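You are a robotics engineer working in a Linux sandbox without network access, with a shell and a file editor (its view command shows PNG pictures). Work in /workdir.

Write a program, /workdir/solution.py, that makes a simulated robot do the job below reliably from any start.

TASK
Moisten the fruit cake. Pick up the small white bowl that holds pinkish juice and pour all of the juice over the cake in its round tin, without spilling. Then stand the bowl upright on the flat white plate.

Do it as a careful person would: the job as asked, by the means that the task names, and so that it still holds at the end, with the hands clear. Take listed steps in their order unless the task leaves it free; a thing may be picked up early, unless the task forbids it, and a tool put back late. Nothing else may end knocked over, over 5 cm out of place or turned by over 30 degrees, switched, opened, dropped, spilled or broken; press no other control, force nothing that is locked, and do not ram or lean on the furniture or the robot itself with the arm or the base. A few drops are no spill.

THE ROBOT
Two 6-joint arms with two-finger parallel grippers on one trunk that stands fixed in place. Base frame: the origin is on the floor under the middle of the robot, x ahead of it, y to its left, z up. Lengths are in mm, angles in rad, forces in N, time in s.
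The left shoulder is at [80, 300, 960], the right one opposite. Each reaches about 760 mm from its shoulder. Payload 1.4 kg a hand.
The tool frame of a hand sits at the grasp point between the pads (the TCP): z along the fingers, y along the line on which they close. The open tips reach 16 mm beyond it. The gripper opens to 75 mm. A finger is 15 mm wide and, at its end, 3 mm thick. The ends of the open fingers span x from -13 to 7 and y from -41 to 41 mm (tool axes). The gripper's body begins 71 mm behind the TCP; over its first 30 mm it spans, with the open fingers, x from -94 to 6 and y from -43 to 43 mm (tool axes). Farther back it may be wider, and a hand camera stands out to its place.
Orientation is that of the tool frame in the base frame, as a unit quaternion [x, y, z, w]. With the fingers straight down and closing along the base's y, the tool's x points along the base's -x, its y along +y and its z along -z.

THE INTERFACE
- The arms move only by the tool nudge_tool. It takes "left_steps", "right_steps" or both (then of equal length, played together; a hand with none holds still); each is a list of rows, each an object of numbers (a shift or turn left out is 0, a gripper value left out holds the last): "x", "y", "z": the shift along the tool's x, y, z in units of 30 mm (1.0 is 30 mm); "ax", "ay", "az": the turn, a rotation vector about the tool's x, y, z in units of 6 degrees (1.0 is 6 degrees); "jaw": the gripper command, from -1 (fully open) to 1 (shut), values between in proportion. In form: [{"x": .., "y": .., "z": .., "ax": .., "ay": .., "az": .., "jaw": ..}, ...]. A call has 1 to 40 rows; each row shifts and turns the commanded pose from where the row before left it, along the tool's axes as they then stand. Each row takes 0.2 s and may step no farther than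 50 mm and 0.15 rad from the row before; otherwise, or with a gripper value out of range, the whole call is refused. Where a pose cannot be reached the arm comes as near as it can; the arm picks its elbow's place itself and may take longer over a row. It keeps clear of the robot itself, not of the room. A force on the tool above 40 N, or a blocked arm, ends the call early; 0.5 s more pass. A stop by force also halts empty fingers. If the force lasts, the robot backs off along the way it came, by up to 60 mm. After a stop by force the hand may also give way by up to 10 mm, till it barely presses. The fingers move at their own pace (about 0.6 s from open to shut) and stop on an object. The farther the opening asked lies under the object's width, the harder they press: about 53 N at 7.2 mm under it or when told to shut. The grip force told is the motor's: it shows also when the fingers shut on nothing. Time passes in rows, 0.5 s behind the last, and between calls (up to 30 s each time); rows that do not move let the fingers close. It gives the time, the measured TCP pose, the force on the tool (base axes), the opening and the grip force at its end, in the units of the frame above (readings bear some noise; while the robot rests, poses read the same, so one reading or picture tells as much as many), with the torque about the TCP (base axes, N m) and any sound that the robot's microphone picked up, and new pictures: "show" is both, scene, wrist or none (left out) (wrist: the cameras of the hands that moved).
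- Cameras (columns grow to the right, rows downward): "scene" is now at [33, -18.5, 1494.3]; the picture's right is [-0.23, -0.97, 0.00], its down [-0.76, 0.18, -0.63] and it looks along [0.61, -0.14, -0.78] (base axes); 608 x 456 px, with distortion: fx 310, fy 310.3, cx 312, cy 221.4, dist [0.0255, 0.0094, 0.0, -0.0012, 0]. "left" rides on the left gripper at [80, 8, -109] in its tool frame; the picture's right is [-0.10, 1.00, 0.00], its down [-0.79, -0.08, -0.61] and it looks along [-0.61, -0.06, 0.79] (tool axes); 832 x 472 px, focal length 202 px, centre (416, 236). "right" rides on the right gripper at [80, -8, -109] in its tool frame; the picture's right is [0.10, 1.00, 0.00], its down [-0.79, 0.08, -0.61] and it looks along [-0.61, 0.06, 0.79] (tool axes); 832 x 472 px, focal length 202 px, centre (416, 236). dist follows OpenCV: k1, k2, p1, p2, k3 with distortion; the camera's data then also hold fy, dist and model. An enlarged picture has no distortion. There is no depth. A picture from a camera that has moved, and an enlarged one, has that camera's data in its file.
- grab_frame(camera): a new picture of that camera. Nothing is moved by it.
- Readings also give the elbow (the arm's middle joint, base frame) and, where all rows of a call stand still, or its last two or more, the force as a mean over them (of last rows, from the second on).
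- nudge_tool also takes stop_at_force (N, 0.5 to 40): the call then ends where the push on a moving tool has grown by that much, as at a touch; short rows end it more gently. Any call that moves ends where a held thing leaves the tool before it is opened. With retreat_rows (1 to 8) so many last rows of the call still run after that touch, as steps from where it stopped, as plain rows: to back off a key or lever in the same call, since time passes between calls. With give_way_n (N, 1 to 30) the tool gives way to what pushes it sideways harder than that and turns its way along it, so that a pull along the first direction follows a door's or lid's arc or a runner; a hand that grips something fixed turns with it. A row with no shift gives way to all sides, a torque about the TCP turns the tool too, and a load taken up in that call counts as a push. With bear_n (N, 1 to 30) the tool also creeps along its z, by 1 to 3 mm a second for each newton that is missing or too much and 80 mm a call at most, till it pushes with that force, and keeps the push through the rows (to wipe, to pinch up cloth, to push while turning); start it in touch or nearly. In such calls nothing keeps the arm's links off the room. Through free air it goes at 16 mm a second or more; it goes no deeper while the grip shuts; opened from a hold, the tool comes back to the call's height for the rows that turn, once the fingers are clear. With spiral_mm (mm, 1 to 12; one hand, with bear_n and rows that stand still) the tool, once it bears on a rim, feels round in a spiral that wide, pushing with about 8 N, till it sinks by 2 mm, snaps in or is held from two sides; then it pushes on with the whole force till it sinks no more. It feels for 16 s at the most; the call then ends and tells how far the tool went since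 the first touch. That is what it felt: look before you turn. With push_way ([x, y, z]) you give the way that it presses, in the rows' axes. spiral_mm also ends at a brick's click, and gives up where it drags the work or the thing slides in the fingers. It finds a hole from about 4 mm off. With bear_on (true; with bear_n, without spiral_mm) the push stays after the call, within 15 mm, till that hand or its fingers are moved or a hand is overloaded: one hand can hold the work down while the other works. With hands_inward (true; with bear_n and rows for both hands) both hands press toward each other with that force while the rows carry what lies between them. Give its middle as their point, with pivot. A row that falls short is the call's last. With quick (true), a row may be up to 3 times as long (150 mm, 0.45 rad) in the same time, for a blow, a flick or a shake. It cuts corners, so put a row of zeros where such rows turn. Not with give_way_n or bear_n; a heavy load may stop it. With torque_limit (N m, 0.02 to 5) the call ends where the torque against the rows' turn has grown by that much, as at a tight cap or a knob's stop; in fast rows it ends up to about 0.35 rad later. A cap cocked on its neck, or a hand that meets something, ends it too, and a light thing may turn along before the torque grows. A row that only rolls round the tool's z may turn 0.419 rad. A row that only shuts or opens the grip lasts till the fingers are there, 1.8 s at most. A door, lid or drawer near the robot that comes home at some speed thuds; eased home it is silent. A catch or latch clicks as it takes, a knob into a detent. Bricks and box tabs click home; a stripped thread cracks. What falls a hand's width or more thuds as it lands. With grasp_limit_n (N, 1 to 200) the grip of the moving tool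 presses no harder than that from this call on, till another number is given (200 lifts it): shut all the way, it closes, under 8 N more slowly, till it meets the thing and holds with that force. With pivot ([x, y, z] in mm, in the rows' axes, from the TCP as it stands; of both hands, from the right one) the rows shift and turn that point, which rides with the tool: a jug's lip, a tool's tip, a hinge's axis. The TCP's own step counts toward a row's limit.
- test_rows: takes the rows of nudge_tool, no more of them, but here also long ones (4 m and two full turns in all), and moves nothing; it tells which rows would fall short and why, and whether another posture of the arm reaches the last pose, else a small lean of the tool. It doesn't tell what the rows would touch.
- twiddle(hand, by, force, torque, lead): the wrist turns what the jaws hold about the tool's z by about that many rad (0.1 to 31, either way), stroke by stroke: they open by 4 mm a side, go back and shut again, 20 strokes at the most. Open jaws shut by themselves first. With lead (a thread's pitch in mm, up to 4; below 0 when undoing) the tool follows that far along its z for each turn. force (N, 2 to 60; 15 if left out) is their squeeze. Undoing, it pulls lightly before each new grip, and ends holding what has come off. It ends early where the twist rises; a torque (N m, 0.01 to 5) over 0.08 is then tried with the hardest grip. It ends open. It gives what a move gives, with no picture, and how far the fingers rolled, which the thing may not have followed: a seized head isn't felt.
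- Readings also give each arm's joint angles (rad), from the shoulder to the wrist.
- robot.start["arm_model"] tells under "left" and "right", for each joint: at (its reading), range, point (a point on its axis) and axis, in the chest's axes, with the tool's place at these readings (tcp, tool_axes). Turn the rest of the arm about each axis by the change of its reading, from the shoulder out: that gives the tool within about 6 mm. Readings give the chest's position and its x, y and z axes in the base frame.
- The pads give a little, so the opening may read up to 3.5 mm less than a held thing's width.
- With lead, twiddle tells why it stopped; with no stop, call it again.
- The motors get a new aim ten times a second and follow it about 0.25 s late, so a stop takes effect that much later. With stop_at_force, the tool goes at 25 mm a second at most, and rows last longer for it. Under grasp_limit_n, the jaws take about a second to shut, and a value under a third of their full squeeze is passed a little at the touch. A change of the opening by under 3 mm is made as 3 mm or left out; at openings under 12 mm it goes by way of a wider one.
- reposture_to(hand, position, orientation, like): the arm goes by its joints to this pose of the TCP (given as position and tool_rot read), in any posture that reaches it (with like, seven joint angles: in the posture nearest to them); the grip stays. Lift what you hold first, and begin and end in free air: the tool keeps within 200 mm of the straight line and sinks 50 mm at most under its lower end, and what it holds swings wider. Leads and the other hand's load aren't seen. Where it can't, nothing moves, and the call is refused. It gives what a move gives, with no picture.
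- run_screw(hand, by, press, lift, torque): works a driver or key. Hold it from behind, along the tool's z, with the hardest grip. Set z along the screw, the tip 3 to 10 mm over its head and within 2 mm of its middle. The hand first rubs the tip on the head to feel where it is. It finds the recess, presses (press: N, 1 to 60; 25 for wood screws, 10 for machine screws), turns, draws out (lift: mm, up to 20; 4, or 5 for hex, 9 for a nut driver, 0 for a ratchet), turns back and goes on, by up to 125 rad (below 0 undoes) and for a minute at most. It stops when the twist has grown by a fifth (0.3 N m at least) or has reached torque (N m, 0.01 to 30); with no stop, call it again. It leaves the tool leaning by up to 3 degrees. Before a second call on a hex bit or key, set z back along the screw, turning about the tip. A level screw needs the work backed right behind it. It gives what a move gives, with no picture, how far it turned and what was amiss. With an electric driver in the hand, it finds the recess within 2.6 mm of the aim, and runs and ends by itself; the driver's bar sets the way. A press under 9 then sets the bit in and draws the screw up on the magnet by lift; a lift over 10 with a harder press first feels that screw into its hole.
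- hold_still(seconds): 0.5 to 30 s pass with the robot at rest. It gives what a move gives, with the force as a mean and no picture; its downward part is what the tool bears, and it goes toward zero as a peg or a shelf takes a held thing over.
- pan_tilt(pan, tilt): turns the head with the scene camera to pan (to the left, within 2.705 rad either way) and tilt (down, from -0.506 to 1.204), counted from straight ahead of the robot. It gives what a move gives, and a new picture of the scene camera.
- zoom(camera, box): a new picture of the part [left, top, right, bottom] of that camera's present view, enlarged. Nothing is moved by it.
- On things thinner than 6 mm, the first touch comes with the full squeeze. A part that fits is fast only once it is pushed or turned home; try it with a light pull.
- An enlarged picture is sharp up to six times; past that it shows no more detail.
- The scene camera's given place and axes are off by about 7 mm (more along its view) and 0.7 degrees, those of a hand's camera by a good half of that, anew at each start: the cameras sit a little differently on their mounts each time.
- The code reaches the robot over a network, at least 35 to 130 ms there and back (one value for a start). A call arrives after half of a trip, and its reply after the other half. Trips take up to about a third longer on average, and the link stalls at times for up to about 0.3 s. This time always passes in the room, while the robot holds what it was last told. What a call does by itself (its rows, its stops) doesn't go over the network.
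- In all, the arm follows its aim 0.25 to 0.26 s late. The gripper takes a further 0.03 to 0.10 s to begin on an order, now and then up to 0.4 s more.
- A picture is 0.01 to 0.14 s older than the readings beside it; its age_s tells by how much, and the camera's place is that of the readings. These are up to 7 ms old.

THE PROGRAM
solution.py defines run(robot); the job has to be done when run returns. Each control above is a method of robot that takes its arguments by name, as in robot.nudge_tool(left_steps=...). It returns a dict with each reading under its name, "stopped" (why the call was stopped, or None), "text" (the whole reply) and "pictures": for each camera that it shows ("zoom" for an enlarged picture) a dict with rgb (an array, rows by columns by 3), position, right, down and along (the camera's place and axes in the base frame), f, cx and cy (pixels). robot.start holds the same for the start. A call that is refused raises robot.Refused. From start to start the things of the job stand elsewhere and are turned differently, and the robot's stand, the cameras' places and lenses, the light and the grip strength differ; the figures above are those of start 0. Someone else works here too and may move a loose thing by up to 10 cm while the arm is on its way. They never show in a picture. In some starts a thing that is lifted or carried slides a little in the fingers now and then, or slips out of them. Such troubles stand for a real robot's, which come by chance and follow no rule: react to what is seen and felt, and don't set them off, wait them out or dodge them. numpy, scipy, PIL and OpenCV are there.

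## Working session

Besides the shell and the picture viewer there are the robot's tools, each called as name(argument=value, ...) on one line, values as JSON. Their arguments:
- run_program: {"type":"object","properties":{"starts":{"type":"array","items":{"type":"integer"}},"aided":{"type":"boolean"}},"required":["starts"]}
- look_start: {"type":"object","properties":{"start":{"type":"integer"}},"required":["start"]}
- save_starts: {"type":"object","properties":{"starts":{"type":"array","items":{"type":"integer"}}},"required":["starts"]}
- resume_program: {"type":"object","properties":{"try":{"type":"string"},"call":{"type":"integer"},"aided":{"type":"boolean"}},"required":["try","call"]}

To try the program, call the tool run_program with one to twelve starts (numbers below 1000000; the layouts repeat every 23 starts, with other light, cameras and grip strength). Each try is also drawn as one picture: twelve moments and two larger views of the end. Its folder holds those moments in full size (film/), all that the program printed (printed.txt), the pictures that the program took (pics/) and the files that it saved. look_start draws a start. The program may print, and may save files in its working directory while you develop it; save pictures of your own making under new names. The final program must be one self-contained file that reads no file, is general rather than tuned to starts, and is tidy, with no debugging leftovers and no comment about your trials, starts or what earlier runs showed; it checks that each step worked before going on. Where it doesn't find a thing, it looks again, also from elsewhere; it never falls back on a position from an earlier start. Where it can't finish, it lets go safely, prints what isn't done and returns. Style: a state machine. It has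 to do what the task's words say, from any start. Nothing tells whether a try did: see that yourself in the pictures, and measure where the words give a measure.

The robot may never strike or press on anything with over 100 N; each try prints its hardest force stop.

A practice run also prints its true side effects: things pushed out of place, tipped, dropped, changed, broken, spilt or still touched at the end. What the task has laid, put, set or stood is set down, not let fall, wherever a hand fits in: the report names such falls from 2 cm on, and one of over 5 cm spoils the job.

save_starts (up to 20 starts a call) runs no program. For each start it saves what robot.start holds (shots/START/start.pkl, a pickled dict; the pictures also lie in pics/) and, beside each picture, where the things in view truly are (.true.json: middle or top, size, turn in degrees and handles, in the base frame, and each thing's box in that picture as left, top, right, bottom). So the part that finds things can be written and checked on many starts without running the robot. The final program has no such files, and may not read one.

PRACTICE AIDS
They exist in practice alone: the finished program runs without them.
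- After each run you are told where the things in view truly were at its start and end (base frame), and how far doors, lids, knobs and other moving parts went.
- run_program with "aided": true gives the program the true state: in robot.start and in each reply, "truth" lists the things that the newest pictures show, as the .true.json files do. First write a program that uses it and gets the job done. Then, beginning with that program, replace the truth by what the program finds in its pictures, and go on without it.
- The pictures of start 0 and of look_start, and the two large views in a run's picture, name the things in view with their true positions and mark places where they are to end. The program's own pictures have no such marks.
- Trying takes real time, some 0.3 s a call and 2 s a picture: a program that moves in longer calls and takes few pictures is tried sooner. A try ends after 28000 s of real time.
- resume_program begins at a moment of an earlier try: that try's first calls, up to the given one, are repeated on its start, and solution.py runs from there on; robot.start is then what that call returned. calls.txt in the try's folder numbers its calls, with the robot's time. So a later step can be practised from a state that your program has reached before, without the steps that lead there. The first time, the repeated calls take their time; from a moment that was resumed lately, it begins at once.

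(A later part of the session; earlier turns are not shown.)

```bash
cd /workdir; grep -v "glace" runs/008_start0/printed.txt | cut -c1-230 | grep -v "TRUE bowl" | head -230
```

```text
        TRUE cake tin [ 567. -279.  937.]
        TRUE side plate [427. 159. 910.]
== survey
    #1 l  4r t=1.4 at [ 329.3  301.4 1054.3] cmderr [ 1.4  0.5 -3.4] dq [ 0.1  0.2  0.6 -0.7 -0.  -0. ] bias [0. 0. 0. 0. 0. 0.] spare 89 w 75.1 F 2  
    #2 l 14r t=4.7 at [ 269.7  561.2 1160.1] cmderr [ 1.7 -0.9 -1.2] dq [-0.1  0.3 -0.3  0.4 -0.4  0. ] bias [0. 0. 0. 0. 0. 0.] spare 186 w 75.1 F 1  
    #3 l  1r t=5.5 at [ 269.5  561.3 1160.1] cmderr [ 1.5 -0.8 -1.2] dq [-0.2  0.3 -0.2  0.4 -0.3  0.1] bias [0. 0. 0. 0. 0. 0.] spare 186 w 75.1 F 2  
      mount_error: [-3.4  2.7 -1.7] (0.0s)
    #4 r  6r t=7.3 at [ 253.2 -474.3 1055.2] cmderr [-0.7  0.5 -2.4] dq [ 0.   0.2  0.4 -0.  -0.1  0. ] bias [0. 0. 0. 0. 0. 0.] spare 98 w 75.1 F 2  
    #5 r 14r t=10.7 at [ 269.8 -560.8 1161.8] cmderr [1.8 1.3 0.5] dq [ 0.4  0.4 -0.7  0.8  0.1 -0.3] bias [0. 0. 0. 0. 0. 0.] spare 185 w 75.1 F 2  
    #6 r  1r t=11.4 at [ 269.8 -560.8 1161.8] cmderr [1.8 1.3 0.5] dq [ 0.4  0.4 -0.7  0.8  0.1 -0.3] bias [0. 0. 0. 0. 0. 0.] spare 185 w 75.1 F 3  
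      mount_error: [-0.3  1.5  4.2] (0.0s)
    #7 pan_tilt {'pan': 0.0, 'tilt': 0.85} t=12.7
      seek_ring: R118 [ 576.2 -281.6  967.8] off [-7.8  2.4 -7.2] tilt [ 0.1 -0.2] sup 1.00 (0.2s)
      find_plate: [426.  155.7 920. ] (0.7s)
    #8 zoom {'camera': 'scene', 'box': [264, 190, 382, 278]} t=None
      seek_ring: R52 [478.8 -24.6 950.1] off [-0.3 -0.7 -2.4] tilt [-2.4  0.3] sup 0.75 (0.5s)
      juice_share: 0.401 wall 1.00 (0.0s)
== approach
      best_plan: right finger 1.0 lean 50 skew 0 yaw 280 pours True cost 0.81 (0.6s)
    #9 r 17r t=20.1 at [ 425.6 -105.5 1052.3] cmderr [-0.8 -2.4 -0.5] dq [-0.  -0.5  0.6 -0.3 -0.5 -0.3] bias [0. 0. 0. 0. 0. 0.] spare 165 w 43.9 F 4  
    #10 r  1r t=20.8 at [ 425.6 -105.5 1052.2] cmderr [-0.8 -2.4 -0.6] dq [-0.1 -0.4  0.6 -0.2 -0.2 -0.4] bias [0. 0. 0. 0. 0. 0.] spare 165 w 43.9 F 2  
      seek_ring: R52 [483.4 -17.  964.5] off [ 2.5  7.7 17. ] tilt [-2.7  0.1] sup 1.00 (0.4s)
      error [ 7.8 -5.8 11.7] [0.3 2.4 1. ] 
      best_plan: right finger 1.0 lean 50 skew 0 yaw 280 pours True cost 0.81 (0.1s)
== take
    #11 r  8r t=23.6 at [ 470.8  -76.  1003.2] cmderr [ 0.4 -0.8  5.3] dq [-0.2 -0.3 -0.7  0.7  0.4 -0.2] bias [0. 0. 0. 0. 0. 0.] spare 165 w 43.9 F 2  
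    #12 r  2r t=24.5 at [470.3 -75.  999. ] cmderr [ 0.4 -0.4  5.9] dq [-0.2 -0.4 -0.5  0.5  0.5 -0.4] bias [ 0.2  0.3  0.6 -0.6 -0.4  0.2] spare 168 w 43.9 F 3  
    #13 r  1r t=25.3 at [470.3 -75.4 997.8] cmderr [ 0.4 -0.8  4.7] dq [-0.3 -0.4 -0.3  0.2  0.5 -0.3] bias [ 0.2  0.3  0.6 -0.6 -0.4  0.2] spare 169 w 43.9 F 2  
      seek_ring: R52 [485.4 -17.2 946.7] off [ 2.  -0.2 -0.8] tilt [-0.1 -0.1] sup 1.00 (0.3s)
      error [ 7.1 -5.4 11.3] [0.4 2.5 1. ] 
    #14 r 10r t=28.2 at [493.  -64.2 938.9] cmderr [0.4 0.3 5.8] dq [-0.1 -0.5 -0.5  0.6  0.4 -0.3] bias [ 0.2  0.3  0.6 -0.6 -0.4  0.2] spare 181 w 43.9 F 3  
    #15 r  6r t=30.3 at [493.9 -62.1 940.6] cmderr [1.3 2.3 7.5] dq [-0.1 -0.4 -0.7  0.4  0.7  0.1] bias [ 0.2  0.3  0.6 -0.6 -0.4  0.2] spare 181 w 5.4 F 4  
    #16 r  1r t=31.1 at [493.9 -62.  940.6] cmderr [1.3 2.4 7.5] dq [-0.1 -0.4 -0.6  0.2  0.8  0. ] bias [ 0.2  0.3  0.6 -0.6 -0.4  0.2] spare 181 w 5.4 F 3  
      fit_held_bowl: slide [ 3.3  0.8 -6. ] [-0.   1.3  0.8] sup 0.83 (0.7s)
== lift
    #17 r  9r t=34.2 at [486.  -66.1 947.2] cmderr [ -6.2  -4.2 -18.6] dq [-0.   1.   1.2  0.8 -0.2 -0.2] bias [ 0.2  0.3  0.6 -0.6 -0.4  0.2] spare 164 w 5.4 F 6  
    #18 r  6r t=35.9 at [492.3 -64.4 962.7] cmderr [ -5.8  -5.6 -24.8] dq [-0.   1.6  0.8  1.8 -0.6 -0.5] bias [ 0.  -0.8 -1.  -0.8  0.1  0.2] spare 157 w 5.4 F 5  
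    #19 r  2r t=36.9 at [494.3 -62.8 972.5] cmderr [ -4.7  -5.9 -22.6] dq [-0.1  1.5  0.6  2.  -0.8 -0.5] bias [ 0.  -1.5 -0.8 -1.7  0.5  0.5] spare 157 w 5.4 F 5  
    #20 r  8r t=39.0 at [ 493.9  -62.6 1041.6] cmderr [ -2.5  -4.5 -23.5] dq [-0.1  1.2  1.3  1.1 -0.5 -0.5] bias [ 0.  -1.5 -0.8 -1.7  0.5  0.5] spare 116 w 5.4 F 6  
    #21 r  1r t=39.8 at [ 493.7  -62.2 1042.1] cmderr [ -2.7  -4.1 -23. ] dq [-0.1  1.3  1.   1.4 -0.5 -0.5] bias [ 0.  -1.5 -0.8 -1.7  0.5  0.5] spare 116 w 5.4 F 4  
      fit_held_bowl: slide [ 1.7  1.8 -5.1] [ 2.2 -1.1  3.9] sup 0.84 (0.7s)
== carry_to_cake
    #22 r 23r t=45.8 at [ 567.1 -368.2 1055.1] cmderr [ -3.6   0.5 -11.2] dq [ 0.4  0.2  0.7  1.2 -1.4 -0.2] bias [ 0.  -1.5 -0.8 -1.7  0.5  0.5] spare 89 w 5.4 F 8  
    #23 r  4r t=47.1 at [ 566.1 -369.8 1047.2] cmderr [-4.2  0.2 -7.5] dq [ 0.3 -0.1  0.7  1.  -1.3 -0. ] bias [-0.3 -0.4 -0.7 -1.2  1.3  0.3] spare 90 w 5.4 F 3  
    #24 r  1r t=47.9 at [ 566.1 -369.8 1047.1] cmderr [-4.2  0.2 -7.6] dq [ 0.3 -0.1  0.7  1.  -1.3 -0. ] bias [-0.3 -0.4 -0.7 -1.2  1.3  0.3] spare 90 w 5.4 F 4  
      fit_held_bowl: slide [-1.   1.9 -4.1] [1.3 4.5 1.9] sup 0.93 (0.7s)
      seek_ring: R118 [ 571.5 -284.4  969.5] off [-38.8  -1.3  -5.5] tilt [-0.5  0.9] sup 1.00 (0.5s)
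== pour
    #25 r  8r t=51.4 at [ 570.2 -384.7 1046.7] cmderr [-3.   0.3 -8.8] dq [ 0.3 -0.2  1.4  0.1 -1.3  0. ] bias [-0.3 -0.4 -0.7 -1.2  1.3  0.3] spare 59 w 5.4 F 5  
    #26 r 34r t=58.7 at [ 589.9 -342.6 1080.9] cmderr [ -1.2  -0.  -18.7] dq [-0.2  1.3  0.4  1.3  0.4  0.6] bias [-0.3 -0.4 -0.7 -1.2  1.3  0.3] spare 79 w 5.2 F 7  
    #27 r 34r t=66.1 at [ 568.8 -274.9 1098.8] cmderr [  2.2  -0.3 -15.5] dq [-0.2  1.1 -0.3  2.2  0.1  1.1] bias [-0.3 -0.4 -0.7 -1.2  1.3  0.3] spare 197 w 5.2 F 3  
    #28 hold_still {'seconds': 2.5} t=69.1
    #29 r  1r t=69.9 at [ 568.7 -274.8 1098.7] cmderr [  2.1  -0.2 -15.6] dq [-0.1  1.1 -0.2  2.2  0.1  1.1] bias [-0.3 -0.4 -0.7 -1.2  1.3  0.3] spare 198 w 5.2 F 4  
      fit_held_bowl: slide [ 3.9  1.9 -5.8] [ 1.2 -2.9  5.4] sup 0.90 (0.7s)
    #30 r 28r t=76.8 at [ 565.8 -384.1 1045.6] cmderr [-2.5 -0.  -8.1] dq [ 0.3  0.3  0.1  1.3 -1.1 -0.8] bias [-0.3 -0.4 -0.7 -1.2  1.3  0.3] spare 94 w 5.2 F 2  
== inspect
    #31 pan_tilt {'pan': 0.0, 'tilt': 0.85} t=77.9
      best_showing: [ 572.3 -337.  1065.6] tilt 27 (0.0s)
    #32 r 11r t=80.7 at [ 567.6 -386.3 1062.4] cmderr [ -1.2  -1.8 -18.1] dq [-0.1  1.2  0.   2.2 -0.4  0.1] bias [-0.3 -0.4 -0.7 -1.2  1.3  0.3] spare 171 w 5.2 F 5  
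    #33 zoom {'camera': 'scene', 'box': [410, 124, 532, 216]} t=None
      seek_ring: R52 [ 581.4 -331.8 1050.1] off [  8.9   6.6 -11.4] tilt [-21.9  13.4] sup 0.78 (0.4s)
      juice_share: 0.000 wall 0.93 (0.0s)
== carry_to_plate
    #34 r 23r t=86.4 at [ 403.2   66.8 1042.8] cmderr [ -2.3  -5.9 -11.1] dq [-0.2 -0.2  1.3  0.7 -0.2 -0.7] bias [-0.3 -0.4 -0.7 -1.2  1.3  0.3] spare 124 w 5.2 F 5  
    #35 r  1r t=87.2 at [ 403.2   66.9 1042.9] cmderr [ -2.3  -5.8 -11. ] dq [-0.2 -0.2  1.3  0.7 -0.2 -0.7] bias [-0.3 -0.4 -0.7 -1.2  1.3  0.3] spare 124 w 5.2 F 6  
      fit_held_bowl: slide [ 0.6  0.8 -2.3] [-2.1 -0.3  2.6] sup 0.93 (0.7s)
      seek_ring: R98 [426.9 169.1 922.9] off [-1.6  5.8  2.9] tilt [ 0.1 -0.6] sup 1.00 (0.4s)
      error [ 8.5 -5.1 13.1] [0.8 2.8 0.6] 
== set_down
    #36 r  8r t=90.5 at [ 449.2  124.2 1044.1] cmderr [ -2.4  -5.7 -10.2] dq [-0.1 -0.5  1.9  0.1 -0.1 -0.8] bias [-0.3 -0.4 -0.7 -1.2  1.3  0.3] spare 65 w 5.2 F 8  
    #37 r  8r t=92.6 at [450.1 126.  994.4] cmderr [-2.3 -4.7 -4. ] dq [-0.1 -0.3  0.4  1.3 -0.1 -0.8] bias [-0.3 -0.4 -0.7 -1.2  1.3  0.3] spare 91 w 5.2 F 2  
    #38 r  2r t=93.6 at [450.1 125.9 983.7] cmderr [-1.4 -5.3 -6.2] dq [-0.3 -0.   0.4  1.2  0.5 -0.9] bias [ 0.   0.3 -0.4 -1.3  0.2  0.7] spare 92 w 5.2 F 2  
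    #39 r  1r t=94.4 at [450.1 126.  983.5] cmderr [-1.4 -5.2 -6.3] dq [-0.3  0.   0.2  1.4  0.3 -0.8] bias [ 0.   0.3 -0.4 -1.3  0.2  0.7] spare 91 w 5.2 F 1  
      fit_held_bowl: slide [-2.4  1.8 -1.4] [ 0.3  6.2 -0.1] sup 0.89 (0.7s)
      seek_ring: R98 [427.9 170.3 919.2] off [ 0.9  1.1 -0.8] tilt [-0.2 -0.3] sup 0.91 (0.4s)
      error [ 7.7 -4.5 12.9] [1.  3.1 0.5] 
    #40 r 11r t=98.3 at [454.1 129.2 966.8] cmderr [-0.8 -5.  -4.4] dq [-0.1 -0.2  0.5  0.9 -0.7  0.3] bias [ 0.   0.3 -0.4 -1.3  0.2  0.7] spare 68 w 5.2 F 1  
    #41 r  2r t=99.3 at [452.6 128.8 964.2] cmderr [-0.5 -5.3 -7.1] dq [-0.1  0.   0.7  0.7 -0.7  0.1] bias [ 0.1  0.2 -0.5 -0.9  0.7 -0.2] spare 69 w 5.2 F 12  
    #42 r  4r t=100.6 at [452.6 128.9 960.4] cmderr [-0.5 -5.2 -2.9] dq [-0.1 -0.1 -0.1  1.5 -0.9  0.1] bias [ 0.1  0.2 -0.5 -0.9  0.7 -0.2] spare 71 w 5.2 F 2  
    #43 r  2r t=101.6 at [453.  128.2 955.1] cmderr [-0.1 -5.9 -4.2] dq [-0.2 -0.   0.   1.4 -0.8  0.1] bias [ 0.1  0.2 -0.5 -0.9  0.7 -0.2] spare 73 w 5.2 F 3  
    #44 r  2r t=102.5 at [452.5 128.9 953.1] cmderr [-0.6 -5.2 -2.2] dq [-0.1 -0.1 -0.2  1.6 -0.9  0.1] bias [ 0.1  0.2 -0.5 -0.9  0.7 -0.2] spare 74 w 5.2 F 0  
    #45 r  2r t=103.5 at [452.9 130.  949.8] cmderr [-0.3 -4.2 -1.5] dq [-0.1 -0.1 -0.3  1.5 -0.8  0.2] bias [ 0.1  0.2 -0.5 -0.9  0.7 -0.2] spare 75 w 5.2 F 2  
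    #46 r  2r t=104.4 at [454.5 131.9 949. ] cmderr [ 1.1 -2.5  1.6] dq [-0.1 -0.2 -0.3  0.8 -0.7  0.2] bias [ 0.1  0.2 -0.5 -0.9  0.7 -0.2] spare 77 w 5.2 F 2  
    #47 r  2r t=105.4 at [455.7 133.3 948.8] cmderr [ 2.2 -1.2  5.3] dq [-0.1 -0.3 -0.6  0.5 -0.5  0.1] bias [ 0.1  0.2 -0.5 -0.9  0.7 -0.2] spare 78 w 5.2 F 3  
    #48 r  2r t=106.3 at [456.6 134.8 948.1] cmderr [3.  0.1 8.6] dq [-0.1 -0.5 -0.5 -0.1 -0.3  0.1] bias [ 0.1  0.2 -0.5 -0.9  0.7 -0.2] spare 80 w 5.2 F 3  
== let_go
    #49 r  6r t=108.3 at [456.2 134.9 948. ] cmderr [2.7 0.2 8.5] dq [-0.2 -0.4 -0.7  0.2 -0.1  0.2] bias [ 0.1  0.2 -0.5 -0.9  0.7 -0.2] spare 79 w 44.3 F 3  
    #50 r 12r t=111.2 at [ 445.1  124.6 1008.6] cmderr [  1.7   0.9 -13.9] dq [-0.   1.3  0.4 -0.5 -0.2  0.2] bias [ 0.1  0.2 -0.5 -0.9  0.7 -0.2] spare 64 w 44.3 F 2  
== survey
    #51 r  7r t=113.2 at [ 435.9  114.7 1048.5] cmderr [  1.3   1.7 -11.4] dq [ 0.1  0.8  0.9 -0.8 -0.1  0.1] bias [0. 0. 0. 0. 0. 0.] spare 48 w 44.3 F 4  
    #52 r 24r t=118.5 at [ 271.7 -571.6 1147.9] cmderr [ 1.   1.1 -2.2] dq [0.2 0.1 0.1 0.3 0.  0.2] bias [0. 0. 0. 0. 0. 0.] spare 187 w 75.1 F 4  
    #53 pan_tilt {'pan': 0.0, 'tilt': 0.85} t=119.6
      seek_ring: R118 [ 578.4 -273.8  968. ] off [-5.6 10.2 -7. ] tilt [ 0.1 -0.1] sup 1.00 (0.2s)
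      find_plate: [428.5 163.3 920. ] (0.7s)
    #54 zoom {'camera': 'scene', 'box': [177, 207, 301, 300]} t=None
      seek_ring: R52 [436.2 167.5 949.1] off [ 7.8  4.1 -4.4] tilt [-12.4  -5.4] sup 0.67 (0.6s)
      juice_share: 0.000 wall 1.00 (0.0s)
== approach
      best_plan: right finger -1.0 lean 46 skew 0 yaw 165 pours False cost 1.38 (0.1s)
    #55 r 24r t=128.0 at [ 349.4  118.5 1060.6] cmderr [ 1.7 -1.7  1.6] dq [-0.3 -0.3  0.1 -0.1 -0.1  0.3] bias [0. 0. 0. 0. 0. 0.] spare 86 w 43.9 F 1  
    #56 r  1r t=128.8 at [ 349.3  118.6 1060.5] cmderr [ 1.6 -1.6  1.5] dq [-0.2 -0.2  0.1 -0.2 -0.1  0.3] bias [0. 0. 0. 0. 0. 0.] spare 86 w 43.9 F 4  
      seek_ring: R52 [441.6 173.2 959.3] off [8.6 7.  5.8] tilt [-1.3 -0.2] sup 0.99 (0.4s)
      error [10.1 -5.4 16.3] [0.  3.6 1.3] 
      best_plan: right finger -1.0 lean 46 skew 0 yaw 165 pours False cost 1.38 (0.1s)
== take
    #57 r  8r t=131.4 at [ 380.6  164.1 1007.6] cmderr [-0.9 -1.7  3.6] dq [-0.1 -0.7  0.5 -0.1  0.1  0.4] bias [0. 0. 0. 0. 0. 0.] spare 79 w 43.9 F 2  
    #58 r  2r t=132.4 at [ 381.5  165.5 1001.5] cmderr [-0.8 -1.7  0.8] dq [-0.1 -0.6  0.9 -0.5  0.1  0.4] bias [ 0.1  0.7 -0.4  0.1 -0.1 -0.4] spare 79 w 43.9 F 7  
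    #59 r  1r t=133.1 at [ 381.6  165.4 1001.7] cmderr [-0.7 -1.8  1. ] dq [-0.1 -0.6  0.8 -0.5  0.1  0.4] bias [ 0.1  0.7 -0.4  0.1 -0.1 -0.4] spare 79 w 43.9 F 3  
      seek_ring: R52 [440.6 174.6 954.5] off [-0.9  1.4  1. ] tilt [0.1 0.4] sup 1.00 (0.3s)
      error [11.2 -4.9 16.7] [0.2 3.2 1.4] 
    #60 r 10r t=136.0 at [394.6 188.6 947. ] cmderr [0.3 0.1 6.6] dq [-0.1 -0.5 -0.4  0.3  0.1  0.4] bias [ 0.1  0.7 -0.4  0.1 -0.1 -0.4] spare 80 w 43.9 F 2  
    #61 r  2r t=137.0 at [394.4 187.9 943.6] cmderr [0.8 0.7 5.8] dq [-0.1 -0.4 -0.3 -0.   0.1  0.5] bias [ 0.1  0.5  0.3 -0.3 -0.1 -0.4] spare 82 w 43.9 F 4  
    #62 r  6r t=139.1 at [395.9 189.2 945.3] cmderr [2.1 1.9 7.3] dq [-0.  -0.4 -0.2 -0.6 -0.3  0.1] bias [ 0.1  0.5  0.3 -0.3 -0.1 -0.4] spare 82 w 4.9 F 2  
    #63 r  1r t=139.9 at [395.9 189.2 945.3] cmderr [2.1 1.9 7.3] dq [-0.  -0.4 -0.2 -0.6 -0.3  0.1] bias [ 0.1  0.5  0.3 -0.3 -0.1 -0.4] spare 82 w 4.9 F 2  
      fit_held_bowl: slide [ 5.3 -1.3 -6.4] [-1.8 -1.9 -2.8] sup 0.81 (0.8s)
== lift
    #64 r  7r t=142.7 at [393.3 184.4 957.7] cmderr [ -2.3  -4.6 -10.8] dq [-0.1  0.3  0.8  0.7  0.2  0.4] bias [ 0.1  0.5  0.3 -0.3 -0.1 -0.4] spare 71 w 4.9 F 6  
    #65 r  4r t=144.1 at [394.2 187.5 965.5] cmderr [ -3.4  -5.2 -18.8] dq [-0.   1.   0.5  1.6  0.1  0.3] bias [ 0.1 -0.2 -0.7 -0.7 -0.2 -0.4] spare 68 w 4.9 F 3  
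    #66 r  2r t=145.0 at [396.1 190.  969. ] cmderr [ -2.7  -3.8 -24.2] dq [-0.   1.7  0.5  1.4  0.1  0.3] bias [ 0.  -1.  -0.5 -1.6 -0.1 -0.3] spare 69 w 4.9 F 4  
    #67 r  9r t=147.4 at [ 395.8  189.7 1048. ] cmderr [ -2.4  -3.1 -11.2] dq [0.  0.  1.3 0.5 0.  0.3] bias [ 0.  -1.  -0.5 -1.6 -0.1 -0.3] spare 36 w 4.9 F 7  
    #68 r  2r t=148.4 at [ 395.7  188.5 1045.6] cmderr [-2.7 -4.  -7.3] dq [-0.  -0.1  0.8  1.   0.1  0.3] bias [-0.  -0.1 -1.2 -0.6 -0.  -0.3] spare 34 w 4.9 F 7  
    #69 r  1r t=149.1 at [ 395.7  188.5 1045.6] cmderr [-2.7 -4.  -7.3] dq [-0.  -0.1  0.8  1.   0.1  0.3] bias [-0.  -0.1 -1.2 -0.6 -0.  -0.3] spare 34 w 4.9 F 7  
      fit_held_bowl: slide [ 4.3 -3.1 -3.2] [ 0.5 -4.9 -2.7] sup 0.93 (0.7s)
== carry_to_plate
    #70 r 11r t=152.7 at [ 352.8  125.9 1034.6] cmderr [ -1.3  -2.  -17.5] dq [-0.1  1.5 -0.2  2.   0.5 -0. ] bias [-0.  -0.1 -1.2 -0.6 -0.  -0.3] spare 110 w 4.9 F 6  
    #71 r  1r t=153.4 at [ 352.7  125.9 1034.5] cmderr [ -1.4  -2.  -17.6] dq [-0.1  1.5 -0.2  2.   0.5 -0. ] bias [-0.  -0.1 -1.2 -0.6 -0.  -0.3] spare 110 w 4.9 F 5  
      fit_held_bowl: slide [ 3.6 -3.1 -2.1] [-0.5 -4.  -2.2] sup 0.88 (0.7s)
      seek_ring: R98 [437.2 168.9 922. ] off [ 0.2 -1.4  2. ] tilt [-0.7 -0.1] sup 1.00 (0.4s)
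      error [12.  -5.7 18. ] [-0.3  3.4  1.8] 
== set_down
    #72 r  8r t=157.1 at [ 391.9  182.3 1042. ] cmderr [ -3.9  -1.9 -10.2] dq [0.2 0.2 0.7 0.9 0.2 0.2] bias [-0.  -0.1 -1.2 -0.6 -0.  -0.3] spare 54 w 4.9 F 9  
    #73 r  8r t=159.2 at [392.3 182.5 986.3] cmderr [-4.1 -2.7 -9.8] dq [0.1 0.4 0.1 1.6 0.2 0.3] bias [-0.  -0.1 -1.2 -0.6 -0.  -0.3] spare 82 w 4.9 F 4  
    #74 r  1r t=160.0 at [392.3 182.4 986.5] cmderr [-4.1 -2.8 -9.6] dq [0.1 0.4 0.1 1.6 0.2 0.3] bias [-0.  -0.1 -1.2 -0.6 -0.  -0.3] spare 82 w 4.9 F 3  
      fit_held_bowl: slide [ 4.8 -2.8 -4. ] [ 0.1 -5.4 -3.1] sup 0.91 (0.8s)
      seek_ring: R98 [437.6 170.1 919.1] off [ 0.4  1.2 -0.9] tilt [-0.2 -0.1] sup 1.00 (0.2s)
      error [11.2 -6.3 17.6] [-0.5  3.6  1.9] 
    #75 r  8r t=163.3 at [392.3 181.8 960.6] cmderr [ -3.5  -2.9 -15.8] dq [0.1 0.9 0.3 1.3 0.1 0.8] bias [-0.  -0.1 -1.2 -0.6 -0.  -0.3] spare 101 w 4.9 F 6  
    #76 r  2r t=164.2 at [392.5 181.2 958.8] cmderr [ -3.4  -1.6 -20.9] dq [0.1 1.6 0.1 1.2 0.2 1.1] bias [-0.1 -0.9 -0.4 -1.2 -0.1 -0.8] spare 102 w 4.9 F 5  
    #77 r  2r t=165.2 at [392.5 179.8 965.6] cmderr [ -3.4  -1.7 -19.1] dq [0.1 1.4 0.1 1.3 0.1 0.9] bias [-0.1 -1.6 -0.1 -1.2 -0.2 -1. ] spare 103 w 4.9 F 5  
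    #78 r  4r t=166.5 at [391.4 179.3 960. ] cmderr [ -4.5  -2.4 -16.6] dq [0.1 1.1 0.1 1.7 0.4 0.9] bias [-0.1 -1.6 -0.1 -1.2 -0.2 -1. ] spare 107 w 4.9 F 5  
    #79 r  2r t=167.4 at [390.8 179.8 958.3] cmderr [ -5.2  -2.  -14.4] dq [ 0.2  0.9 -0.1  1.8  0.3  0.9] bias [-0.1 -1.6 -0.1 -1.2 -0.2 -1. ] spare 108 w 4.9 F 1  
    #80 r  2r t=168.4 at [391.8 178.5 954.6] cmderr [ -4.3  -3.4 -14.1] dq [0.  0.6 0.4 1.4 0.3 0.8] bias [-0.1 -1.6 -0.1 -1.2 -0.2 -1. ] spare 111 w 4.9 F 2  
    #81 r  2r t=169.3 at [391.6 179.  953.9] cmderr [ -4.7  -3.  -10.9] dq [0.1 0.4 0.1 1.7 0.2 0.9] bias [-0.1 -1.6 -0.1 -1.2 -0.2 -1. ] spare 112 w 4.9 F 2  
    #82 r  2r t=170.3 at [391.4 179.3 952.8] cmderr [-4.9 -2.9 -8. ] dq [0.1 0.1 0.1 1.8 0.3 0.8] bias [-0.1 -1.6 -0.1 -1.2 -0.2 -1. ] spare 113 w 4.9 F 2  
    #83 r  2r t=171.3 at [390.8 179.5 950.4] cmderr [-5.6 -2.9 -6.4] dq [ 0.2 -0.1  0.2  1.7  0.2  0.9] bias [-0.1 -1.6 -0.1 -1.2 -0.2 -1. ] spare 115 w 4.9 F 2  
    #84 r  2r t=172.2 at [391.1 178.9 947.3] cmderr [-5.3 -3.6 -5.6] dq [ 0.2 -0.3  0.3  1.7  0.2  0.8] bias [-0.1 -1.6 -0.1 -1.2 -0.2 -1. ] spare 117 w 4.9 F 4  
    #85 r  2r t=173.2 at [391.9 180.3 946.7] cmderr [-4.7 -2.4 -2.2] dq [ 0.2 -0.4  0.   1.7  0.2  0.9] bias [-0.1 -1.6 -0.1 -1.2 -0.2 -1. ] spare 117 w 4.9 F 2  
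    #86 r  2r t=174.1 at [393.  182.2 946.9] cmderr [-3.8 -0.8  1.8] dq [ 0.2 -0.6  0.1  0.9  0.2  0.8] bias [-0.1 -1.6 -0.1 -1.2 -0.2 -1. ] spare 119 w 4.9 F 2  
== let_go
    #87 r  6r t=176.2 at [394.5 183.  947.9] cmderr [-2.4 -0.1  2.6] dq [ 0.1 -0.5  0.3  0.1  0.1  0.5] bias [-0.1 -1.6 -0.1 -1.2 -0.2 -1. ] spare 120 w 43.7 F 2  
    #88 r 13r t=179.3 at [ 384.3  167.  1025. ] cmderr [ -0.8   0.7 -13.4] dq [-0.   0.7  1.3 -1.   0.3  0.2] bias [-0.1 -1.6 -0.1 -1.2 -0.2 -1. ] spare 109 w 43.7 F 2  
== survey
    #89 r  6r t=181.1 at [ 379.1  158.6 1046.7] cmderr [  0.9   0.4 -13.1] dq [-0.   0.8  1.1 -0.8 -0.  -0. ] bias [0. 0. 0. 0. 0. 0.] spare 99 w 43.7 F 2  
    #90 r 25r t=186.6 at [ 272.6 -577.9 1146.5] cmderr [ 1.1 -1.2  0.9] dq [-0.   0.2 -0.  -0.5  0.3 -0.5] bias [0. 0. 0. 0. 0. 0.] spare 187 w 74.9 F 5  
    #91 pan_tilt {'pan': 0.0, 'tilt': 0.85} t=187.7
      seek_ring: R118 [ 586.9 -266.7  968.1] off [-9.1  5.3 -6.9] tilt [ 0.1 -0.2] sup 1.00 (0.2s)
      find_plate: [437.  170.3 920. ] (0.8s)
    #92 zoom {'camera': 'scene', 'box': [177, 207, 301, 300]} t=None
      seek_ring: R52 [445.  177.1 947.6] off [ 8.   6.8 -5.9] tilt [-12.2  -4.7] sup 0.69 (0.6s)
      juice_share: 0.000 wall 1.00 (0.0s)
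== approach
      best_plan: right finger -1.0 lean 46 skew 0 yaw 165 pours False cost 1.38 (0.1s)
    #93 r 24r t=196.2 at [ 355.3  126.  1059.1] cmderr [-0.2 -3.4  0.1] dq [-0.2 -0.9  1.4 -0.8  0.1  0.5] bias [0. 0. 0. 0. 0. 0.] spare 84 w 43.7 F 4  
    #94 r  1r t=196.9 at [ 355.3  126.1 1059.1] cmderr [-0.2 -3.3  0.1] dq [-0.2 -0.9  1.4 -0.8  0.1  0.5] bias [0. 0. 0. 0. 0. 0.] spare 84 w 43.7 F 5  
      seek_ring: R52 [441.3 175.2 952.6] off [ 0.5 -0.2 -0.9] tilt [ 0.9 -0.3] sup 0.98 (0.6s)
      error [10.7 -4.7 17.4] [0.1 3.6 1.2] 
      best_plan: right finger -1.0 lean 46 skew 0 yaw 165 pours False cost 1.38 (0.1s)
== take
    #95 r  8r t=199.8 at [ 378.   165.5 1006. ] cmderr [-3.4 -2.1  1.9] dq [ 0.4 -1.1  1.3 -0.5 -0.6  0.2] bias [0. 0. 0. 0. 0. 0.] spare 79 w 43.7 F 5  
    #96 r  2r t=200.7 at [ 381.1  167.  1001.8] cmderr [-3.1 -2.6 -0.5] dq [ 0.2 -1.1  1.9 -1.1 -0.3  0.3] bias [-0.3  0.9 -1.2  0.5  0.6 -0.2] spare 77 w 43.7 F 7  
    #97 r  1r t=201.5 at [ 381.2  167.  1002. ] cmderr [-3.  -2.6 -0.3] dq [ 0.2 -1.1  1.9 -1.  -0.3  0.3] bias [-0.3  0.9 -1.2  0.5  0.6 -0.2] spare 77 w 43.7 F 6  
      seek_ring: R52 [441.8 175.3 953.5] off [0.5 0.1 0. ] tilt [0.2 0.5] sup 1.00 (0.2s)
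      error [11.2 -4.5 17.2] [0.3 3.1 1.3] 
    #98 r 10r t=204.3 at [396.3 189.9 949. ] cmderr [-1.8  0.3  7.2] dq [ 0.3 -0.8 -0.   0.2 -0.6  0.5] bias [-0.3  0.9 -1.2  0.5  0.6 -0.2] spare 77 w 43.7 F 2  
    #99 r  2r t=205.3 at [395.3 188.  942.7] cmderr [-1.5  0.3  5.4] dq [ 0.3 -0.7  0.3 -0.3 -0.5  0.3] bias [-0.3  0.8 -0.1 -0.1  0.6 -0.5] spare 81 w 43.7 F 2  
    #100 r  6r t=207.4 at [397.7 189.7 945.9] cmderr [0.8 1.8 8.4] dq [ 0.2 -0.7  0.1 -0.8 -0.6  0.2] bias [-0.3  0.8 -0.1 -0.1  0.6 -0.5] spare 80 w 5.0 F 2  
    #101 r  1r t=208.2 at [397.7 189.7 945.9] cmderr [0.8 1.8 8.4] dq [ 0.2 -0.7  0.1 -0.8 -0.6  0.2] bias [-0.3  0.8 -0.1 -0.1  0.6 -0.5] spare 80 w 5.0 F 2  
      fit_held_bowl: slide [ 2.5 -3.  -1.8] [ 0.9 -0.3 -1.9] sup 0.89 (0.6s)
== lift
    #102 r  8r t=211.0 at [394.4 184.3 956. ] cmderr [ -5.1  -5.  -11.5] dq [ 0.  -0.2  1.7  0.3  0.4  0.6] bias [-0.3  0.8 -0.1 -0.1  0.6 -0.5] spare 71 w 5.0 F 6  
    #103 r  4r t=212.4 at [398.4 188.9 971.6] cmderr [ -3.9  -4.7 -12.9] dq [-0.1  0.3  0.9  1.1  0.6  0.5] bias [-0.   0.3 -1.6 -0.2 -0.3 -0.6] spare 66 w 5.0 F 5  
    #104 r  9r t=214.7 at [ 398.6  187.9 1041.4] cmderr [-3.  -4.5 -8.8] dq [-0.2 -0.4  1.5  0.6  0.6  0.5] bias [-0.   0.3 -1.6 -0.2 -0.3 -0.6] spare 33 w 5.0 F 11  
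    #105 r  1r t=215.4 at [ 398.6  188.  1041.5] cmderr [-3.  -4.4 -8.7] dq [-0.2 -0.4  1.5  0.6  0.5  0.6] bias [-0.   0.3 -1.6 -0.2 -0.3 -0.6] spare 33 w 5.0 F 9  
      fit_held_bowl: slide [ 1.2 -3.1 -3.3] [ 2.7  2.2 -0.9] sup 0.93 (0.6s)
== carry_to_plate
    #106 r 10r t=218.7 at [ 354.   117.9 1036.5] cmderr [ -3.8  -1.8 -16. ] dq [ 0.2  1.   0.6  1.1 -0.2  0.9] bias [-0.   0.3 -1.6 -0.2 -0.3 -0.6] spare 92 w 5.0 F 3  
    #107 r  1r t=219.5 at [ 354.5  117.5 1036.6] cmderr [ -3.3  -2.2 -15.9] dq [ 0.2  1.   0.6  1.1 -0.1  0.8] bias [-0.   0.3 -1.6 -0.2 -0.3 -0.6] spare 92 w 5.0 F 4  
      fit_held_bowl: slide [ 4.  -3.5 -0.5] [ 1.1 -3.9 -4.2] sup 0.93 (0.6s)
      seek_ring: R98 [440.1 167.1 921. ] off [ 2.5 -3.1  1. ] tilt [-1.1  0.1] sup 1.00 (0.3s)
      error [11.4 -6.8 17.6] [-0.5  3.2  2.1] 
== set_down
    #108 r  6r t=222.2 at [ 394.9  174.3 1040.4] cmderr [-5.6 -4.2 -8.7] dq [ 0.2 -0.3  1.   1.3 -0.2  0.8] bias [-0.   0.3 -1.6 -0.2 -0.3 -0.6] spare 63 w 5.0 F 5  
    #109 r  7r t=224.2 at [395.9 175.6 989.2] cmderr [-5.2 -4.1 -3.9] dq [ 0.2 -0.4  0.2  1.8 -0.1  0.8] bias [-0.   0.3 -1.6 -0.2 -0.3 -0.6] spare 90 w 5.0 F 1  
    #110 r  2r t=225.2 at [396.  175.9 982. ] cmderr [-5.6 -3.7 -5.4] dq [ 0.3 -0.2  0.1  2.  -0.2  0.6] bias [-0.2  0.4 -0.3 -1.7  0.  -0.8] spare 93 w 5.0 F 2  
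    #111 r  1r t=225.9 at [396.1 175.9 982. ] cmderr [-5.5 -3.7 -5.5] dq [ 0.3 -0.2  0.3  1.7 -0.3  0.7] bias [-0.2  0.4 -0.3 -1.7  0.  -0.8] spare 94 w 5.0 F 1  
      fit_held_bowl: slide [ 2.7 -3.  -3.7] [ 0.6 -0.2 -2.6] sup 0.87 (0.6s)
      seek_ring: R98 [439.  170.9 920.6] off [-1.1  3.9  0.6] tilt [-0.3 -0.3] sup 1.00 (0.2s)
      error [11.6 -6.9 18.2] [-0.8  3.5  2.2] 
    #112 r  7r t=228.7 at [396.2 178.  965. ] cmderr [-2.5 -5.  -4.9] dq [-0.2 -0.3  0.7  1.1  0.5  0. ] bias [-0.2  0.4 -0.3 -1.7  0.  -0.8] spare 87 w 5.0 F 2  
    #113 r  4r t=230.1 at [396.  178.2 958.2] cmderr [-2.7 -4.8 -3.7] dq [-0.2 -0.4  0.6  1.1  0.6  0.1] bias [-0.2  0.4 -0.3 -1.7  0.  -0.8] spare 91 w 5.0 F 1  
    #114 r  2r t=231.0 at [395.8 178.3 953.2] cmderr [-2.9 -4.7 -4.7] dq [-0.2 -0.3  0.6  1.1  0.6  0.1] bias [-0.2  0.4 -0.3 -1.7  0.  -0.8] spare 93 w 5.0 F 2  
    #115 r  2r t=232.0 at [395.7 178.3 949.3] cmderr [-3.  -4.7 -4.6] dq [-0.2 -0.4  0.6  1.1  0.6  0.1] bias [-0.2  0.4 -0.3 -1.7  0.  -0.8] spare 94 w 5.0 F 4  
    #116 r  2r t=232.9 at [395.8 178.  946.5] cmderr [-2.9 -5.  -3.4] dq [-0.2 -0.5  0.5  1.3  0.6  0.1] bias [-0.2  0.4 -0.3 -1.7  0.  -0.8] spare 96 w 5.0 F 2  
    #117 r  2r t=233.9 at [396.  178.6 944. ] cmderr [-2.8 -4.5 -2. ] dq [-0.2 -0.6  0.7  0.9  0.6  0.1] bias [-0.2  0.4 -0.3 -1.7  0.  -0.8] spare 98 w 5.0 F 3  
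    #118 r  2r t=234.8 at [396.7 180.8 943.6] cmderr [-2.2 -2.4  1.5] dq [-0.1 -0.7  0.4  0.6  0.4  0.1] bias [-0.2  0.4 -0.3 -1.7  0.  -0.8] spare 99 w 5.0 F 2  
    #119 r  2r t=235.8 at [398.  182.7 944.1] cmderr [-1.  -0.7  5.8] dq [-0.1 -0.9  0.4 -0.1  0.4  0.1] bias [-0.2  0.4 -0.3 -1.7  0.  -0.8] spare 100 w 5.0 F 2  
== let_go
    #120 r  6r t=237.9 at [398.3 182.2 944. ] cmderr [-0.7 -1.1  5.7] dq [-0.  -0.9  0.4 -0.1  0.1  0.2] bias [-0.2  0.4 -0.3 -1.7  0.  -0.8] spare 100 w 44.1 F 2  
    #121 r 12r t=240.9 at [ 391.8  169.4 1005.1] cmderr [ -0.2   0.2 -13.6] dq [ 0.   0.9  0.9 -0.6 -0.   0.4] bias [-0.2  0.4 -0.3 -1.7  0.  -0.8] spare 87 w 44.1 F 4  
== survey
    #122 r  7r t=242.8 at [ 382.9  155.7 1047.4] cmderr [  0.8   0.  -12.4] dq [-0.1  0.6  1.2 -0.8 -0.   0.1] bias [0. 0. 0. 0. 0. 0.] spare 71 w 44.1 F 3  
    #123 r 25r t=248.4 at [ 269.9 -578.5 1143.3] cmderr [-1.3 -1.2 -1.6] dq [-0.4  0.1  0.1  0.1  0.3 -0.6] bias [0. 0. 0. 0. 0. 0.] spare 188 w 75.1 F 2  
    #124 pan_tilt {'pan': 0.0, 'tilt': 0.85} t=249.4
      seek_ring: R118 [ 587.5 -266.9  968. ] off [-8.5  5.1 -7. ] tilt [ 0.1 -0.2] sup 1.00 (0.2s)
      find_plate: [437.6 170.2 920. ] (0.6s)
    #125 zoom {'camera': 'scene', 'box': [177, 207, 301, 300]} t=None
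      seek_ring: R52 [438.7 171.1 965.1] off [ 1.2  0.9 11.6] tilt [-1.4 -3.8] sup 0.62 (0.4s)
      juice_share: 0.000 wall 1.00 (0.0s)
Done: the juice is on the cake and the bowl stands on the plate.
```

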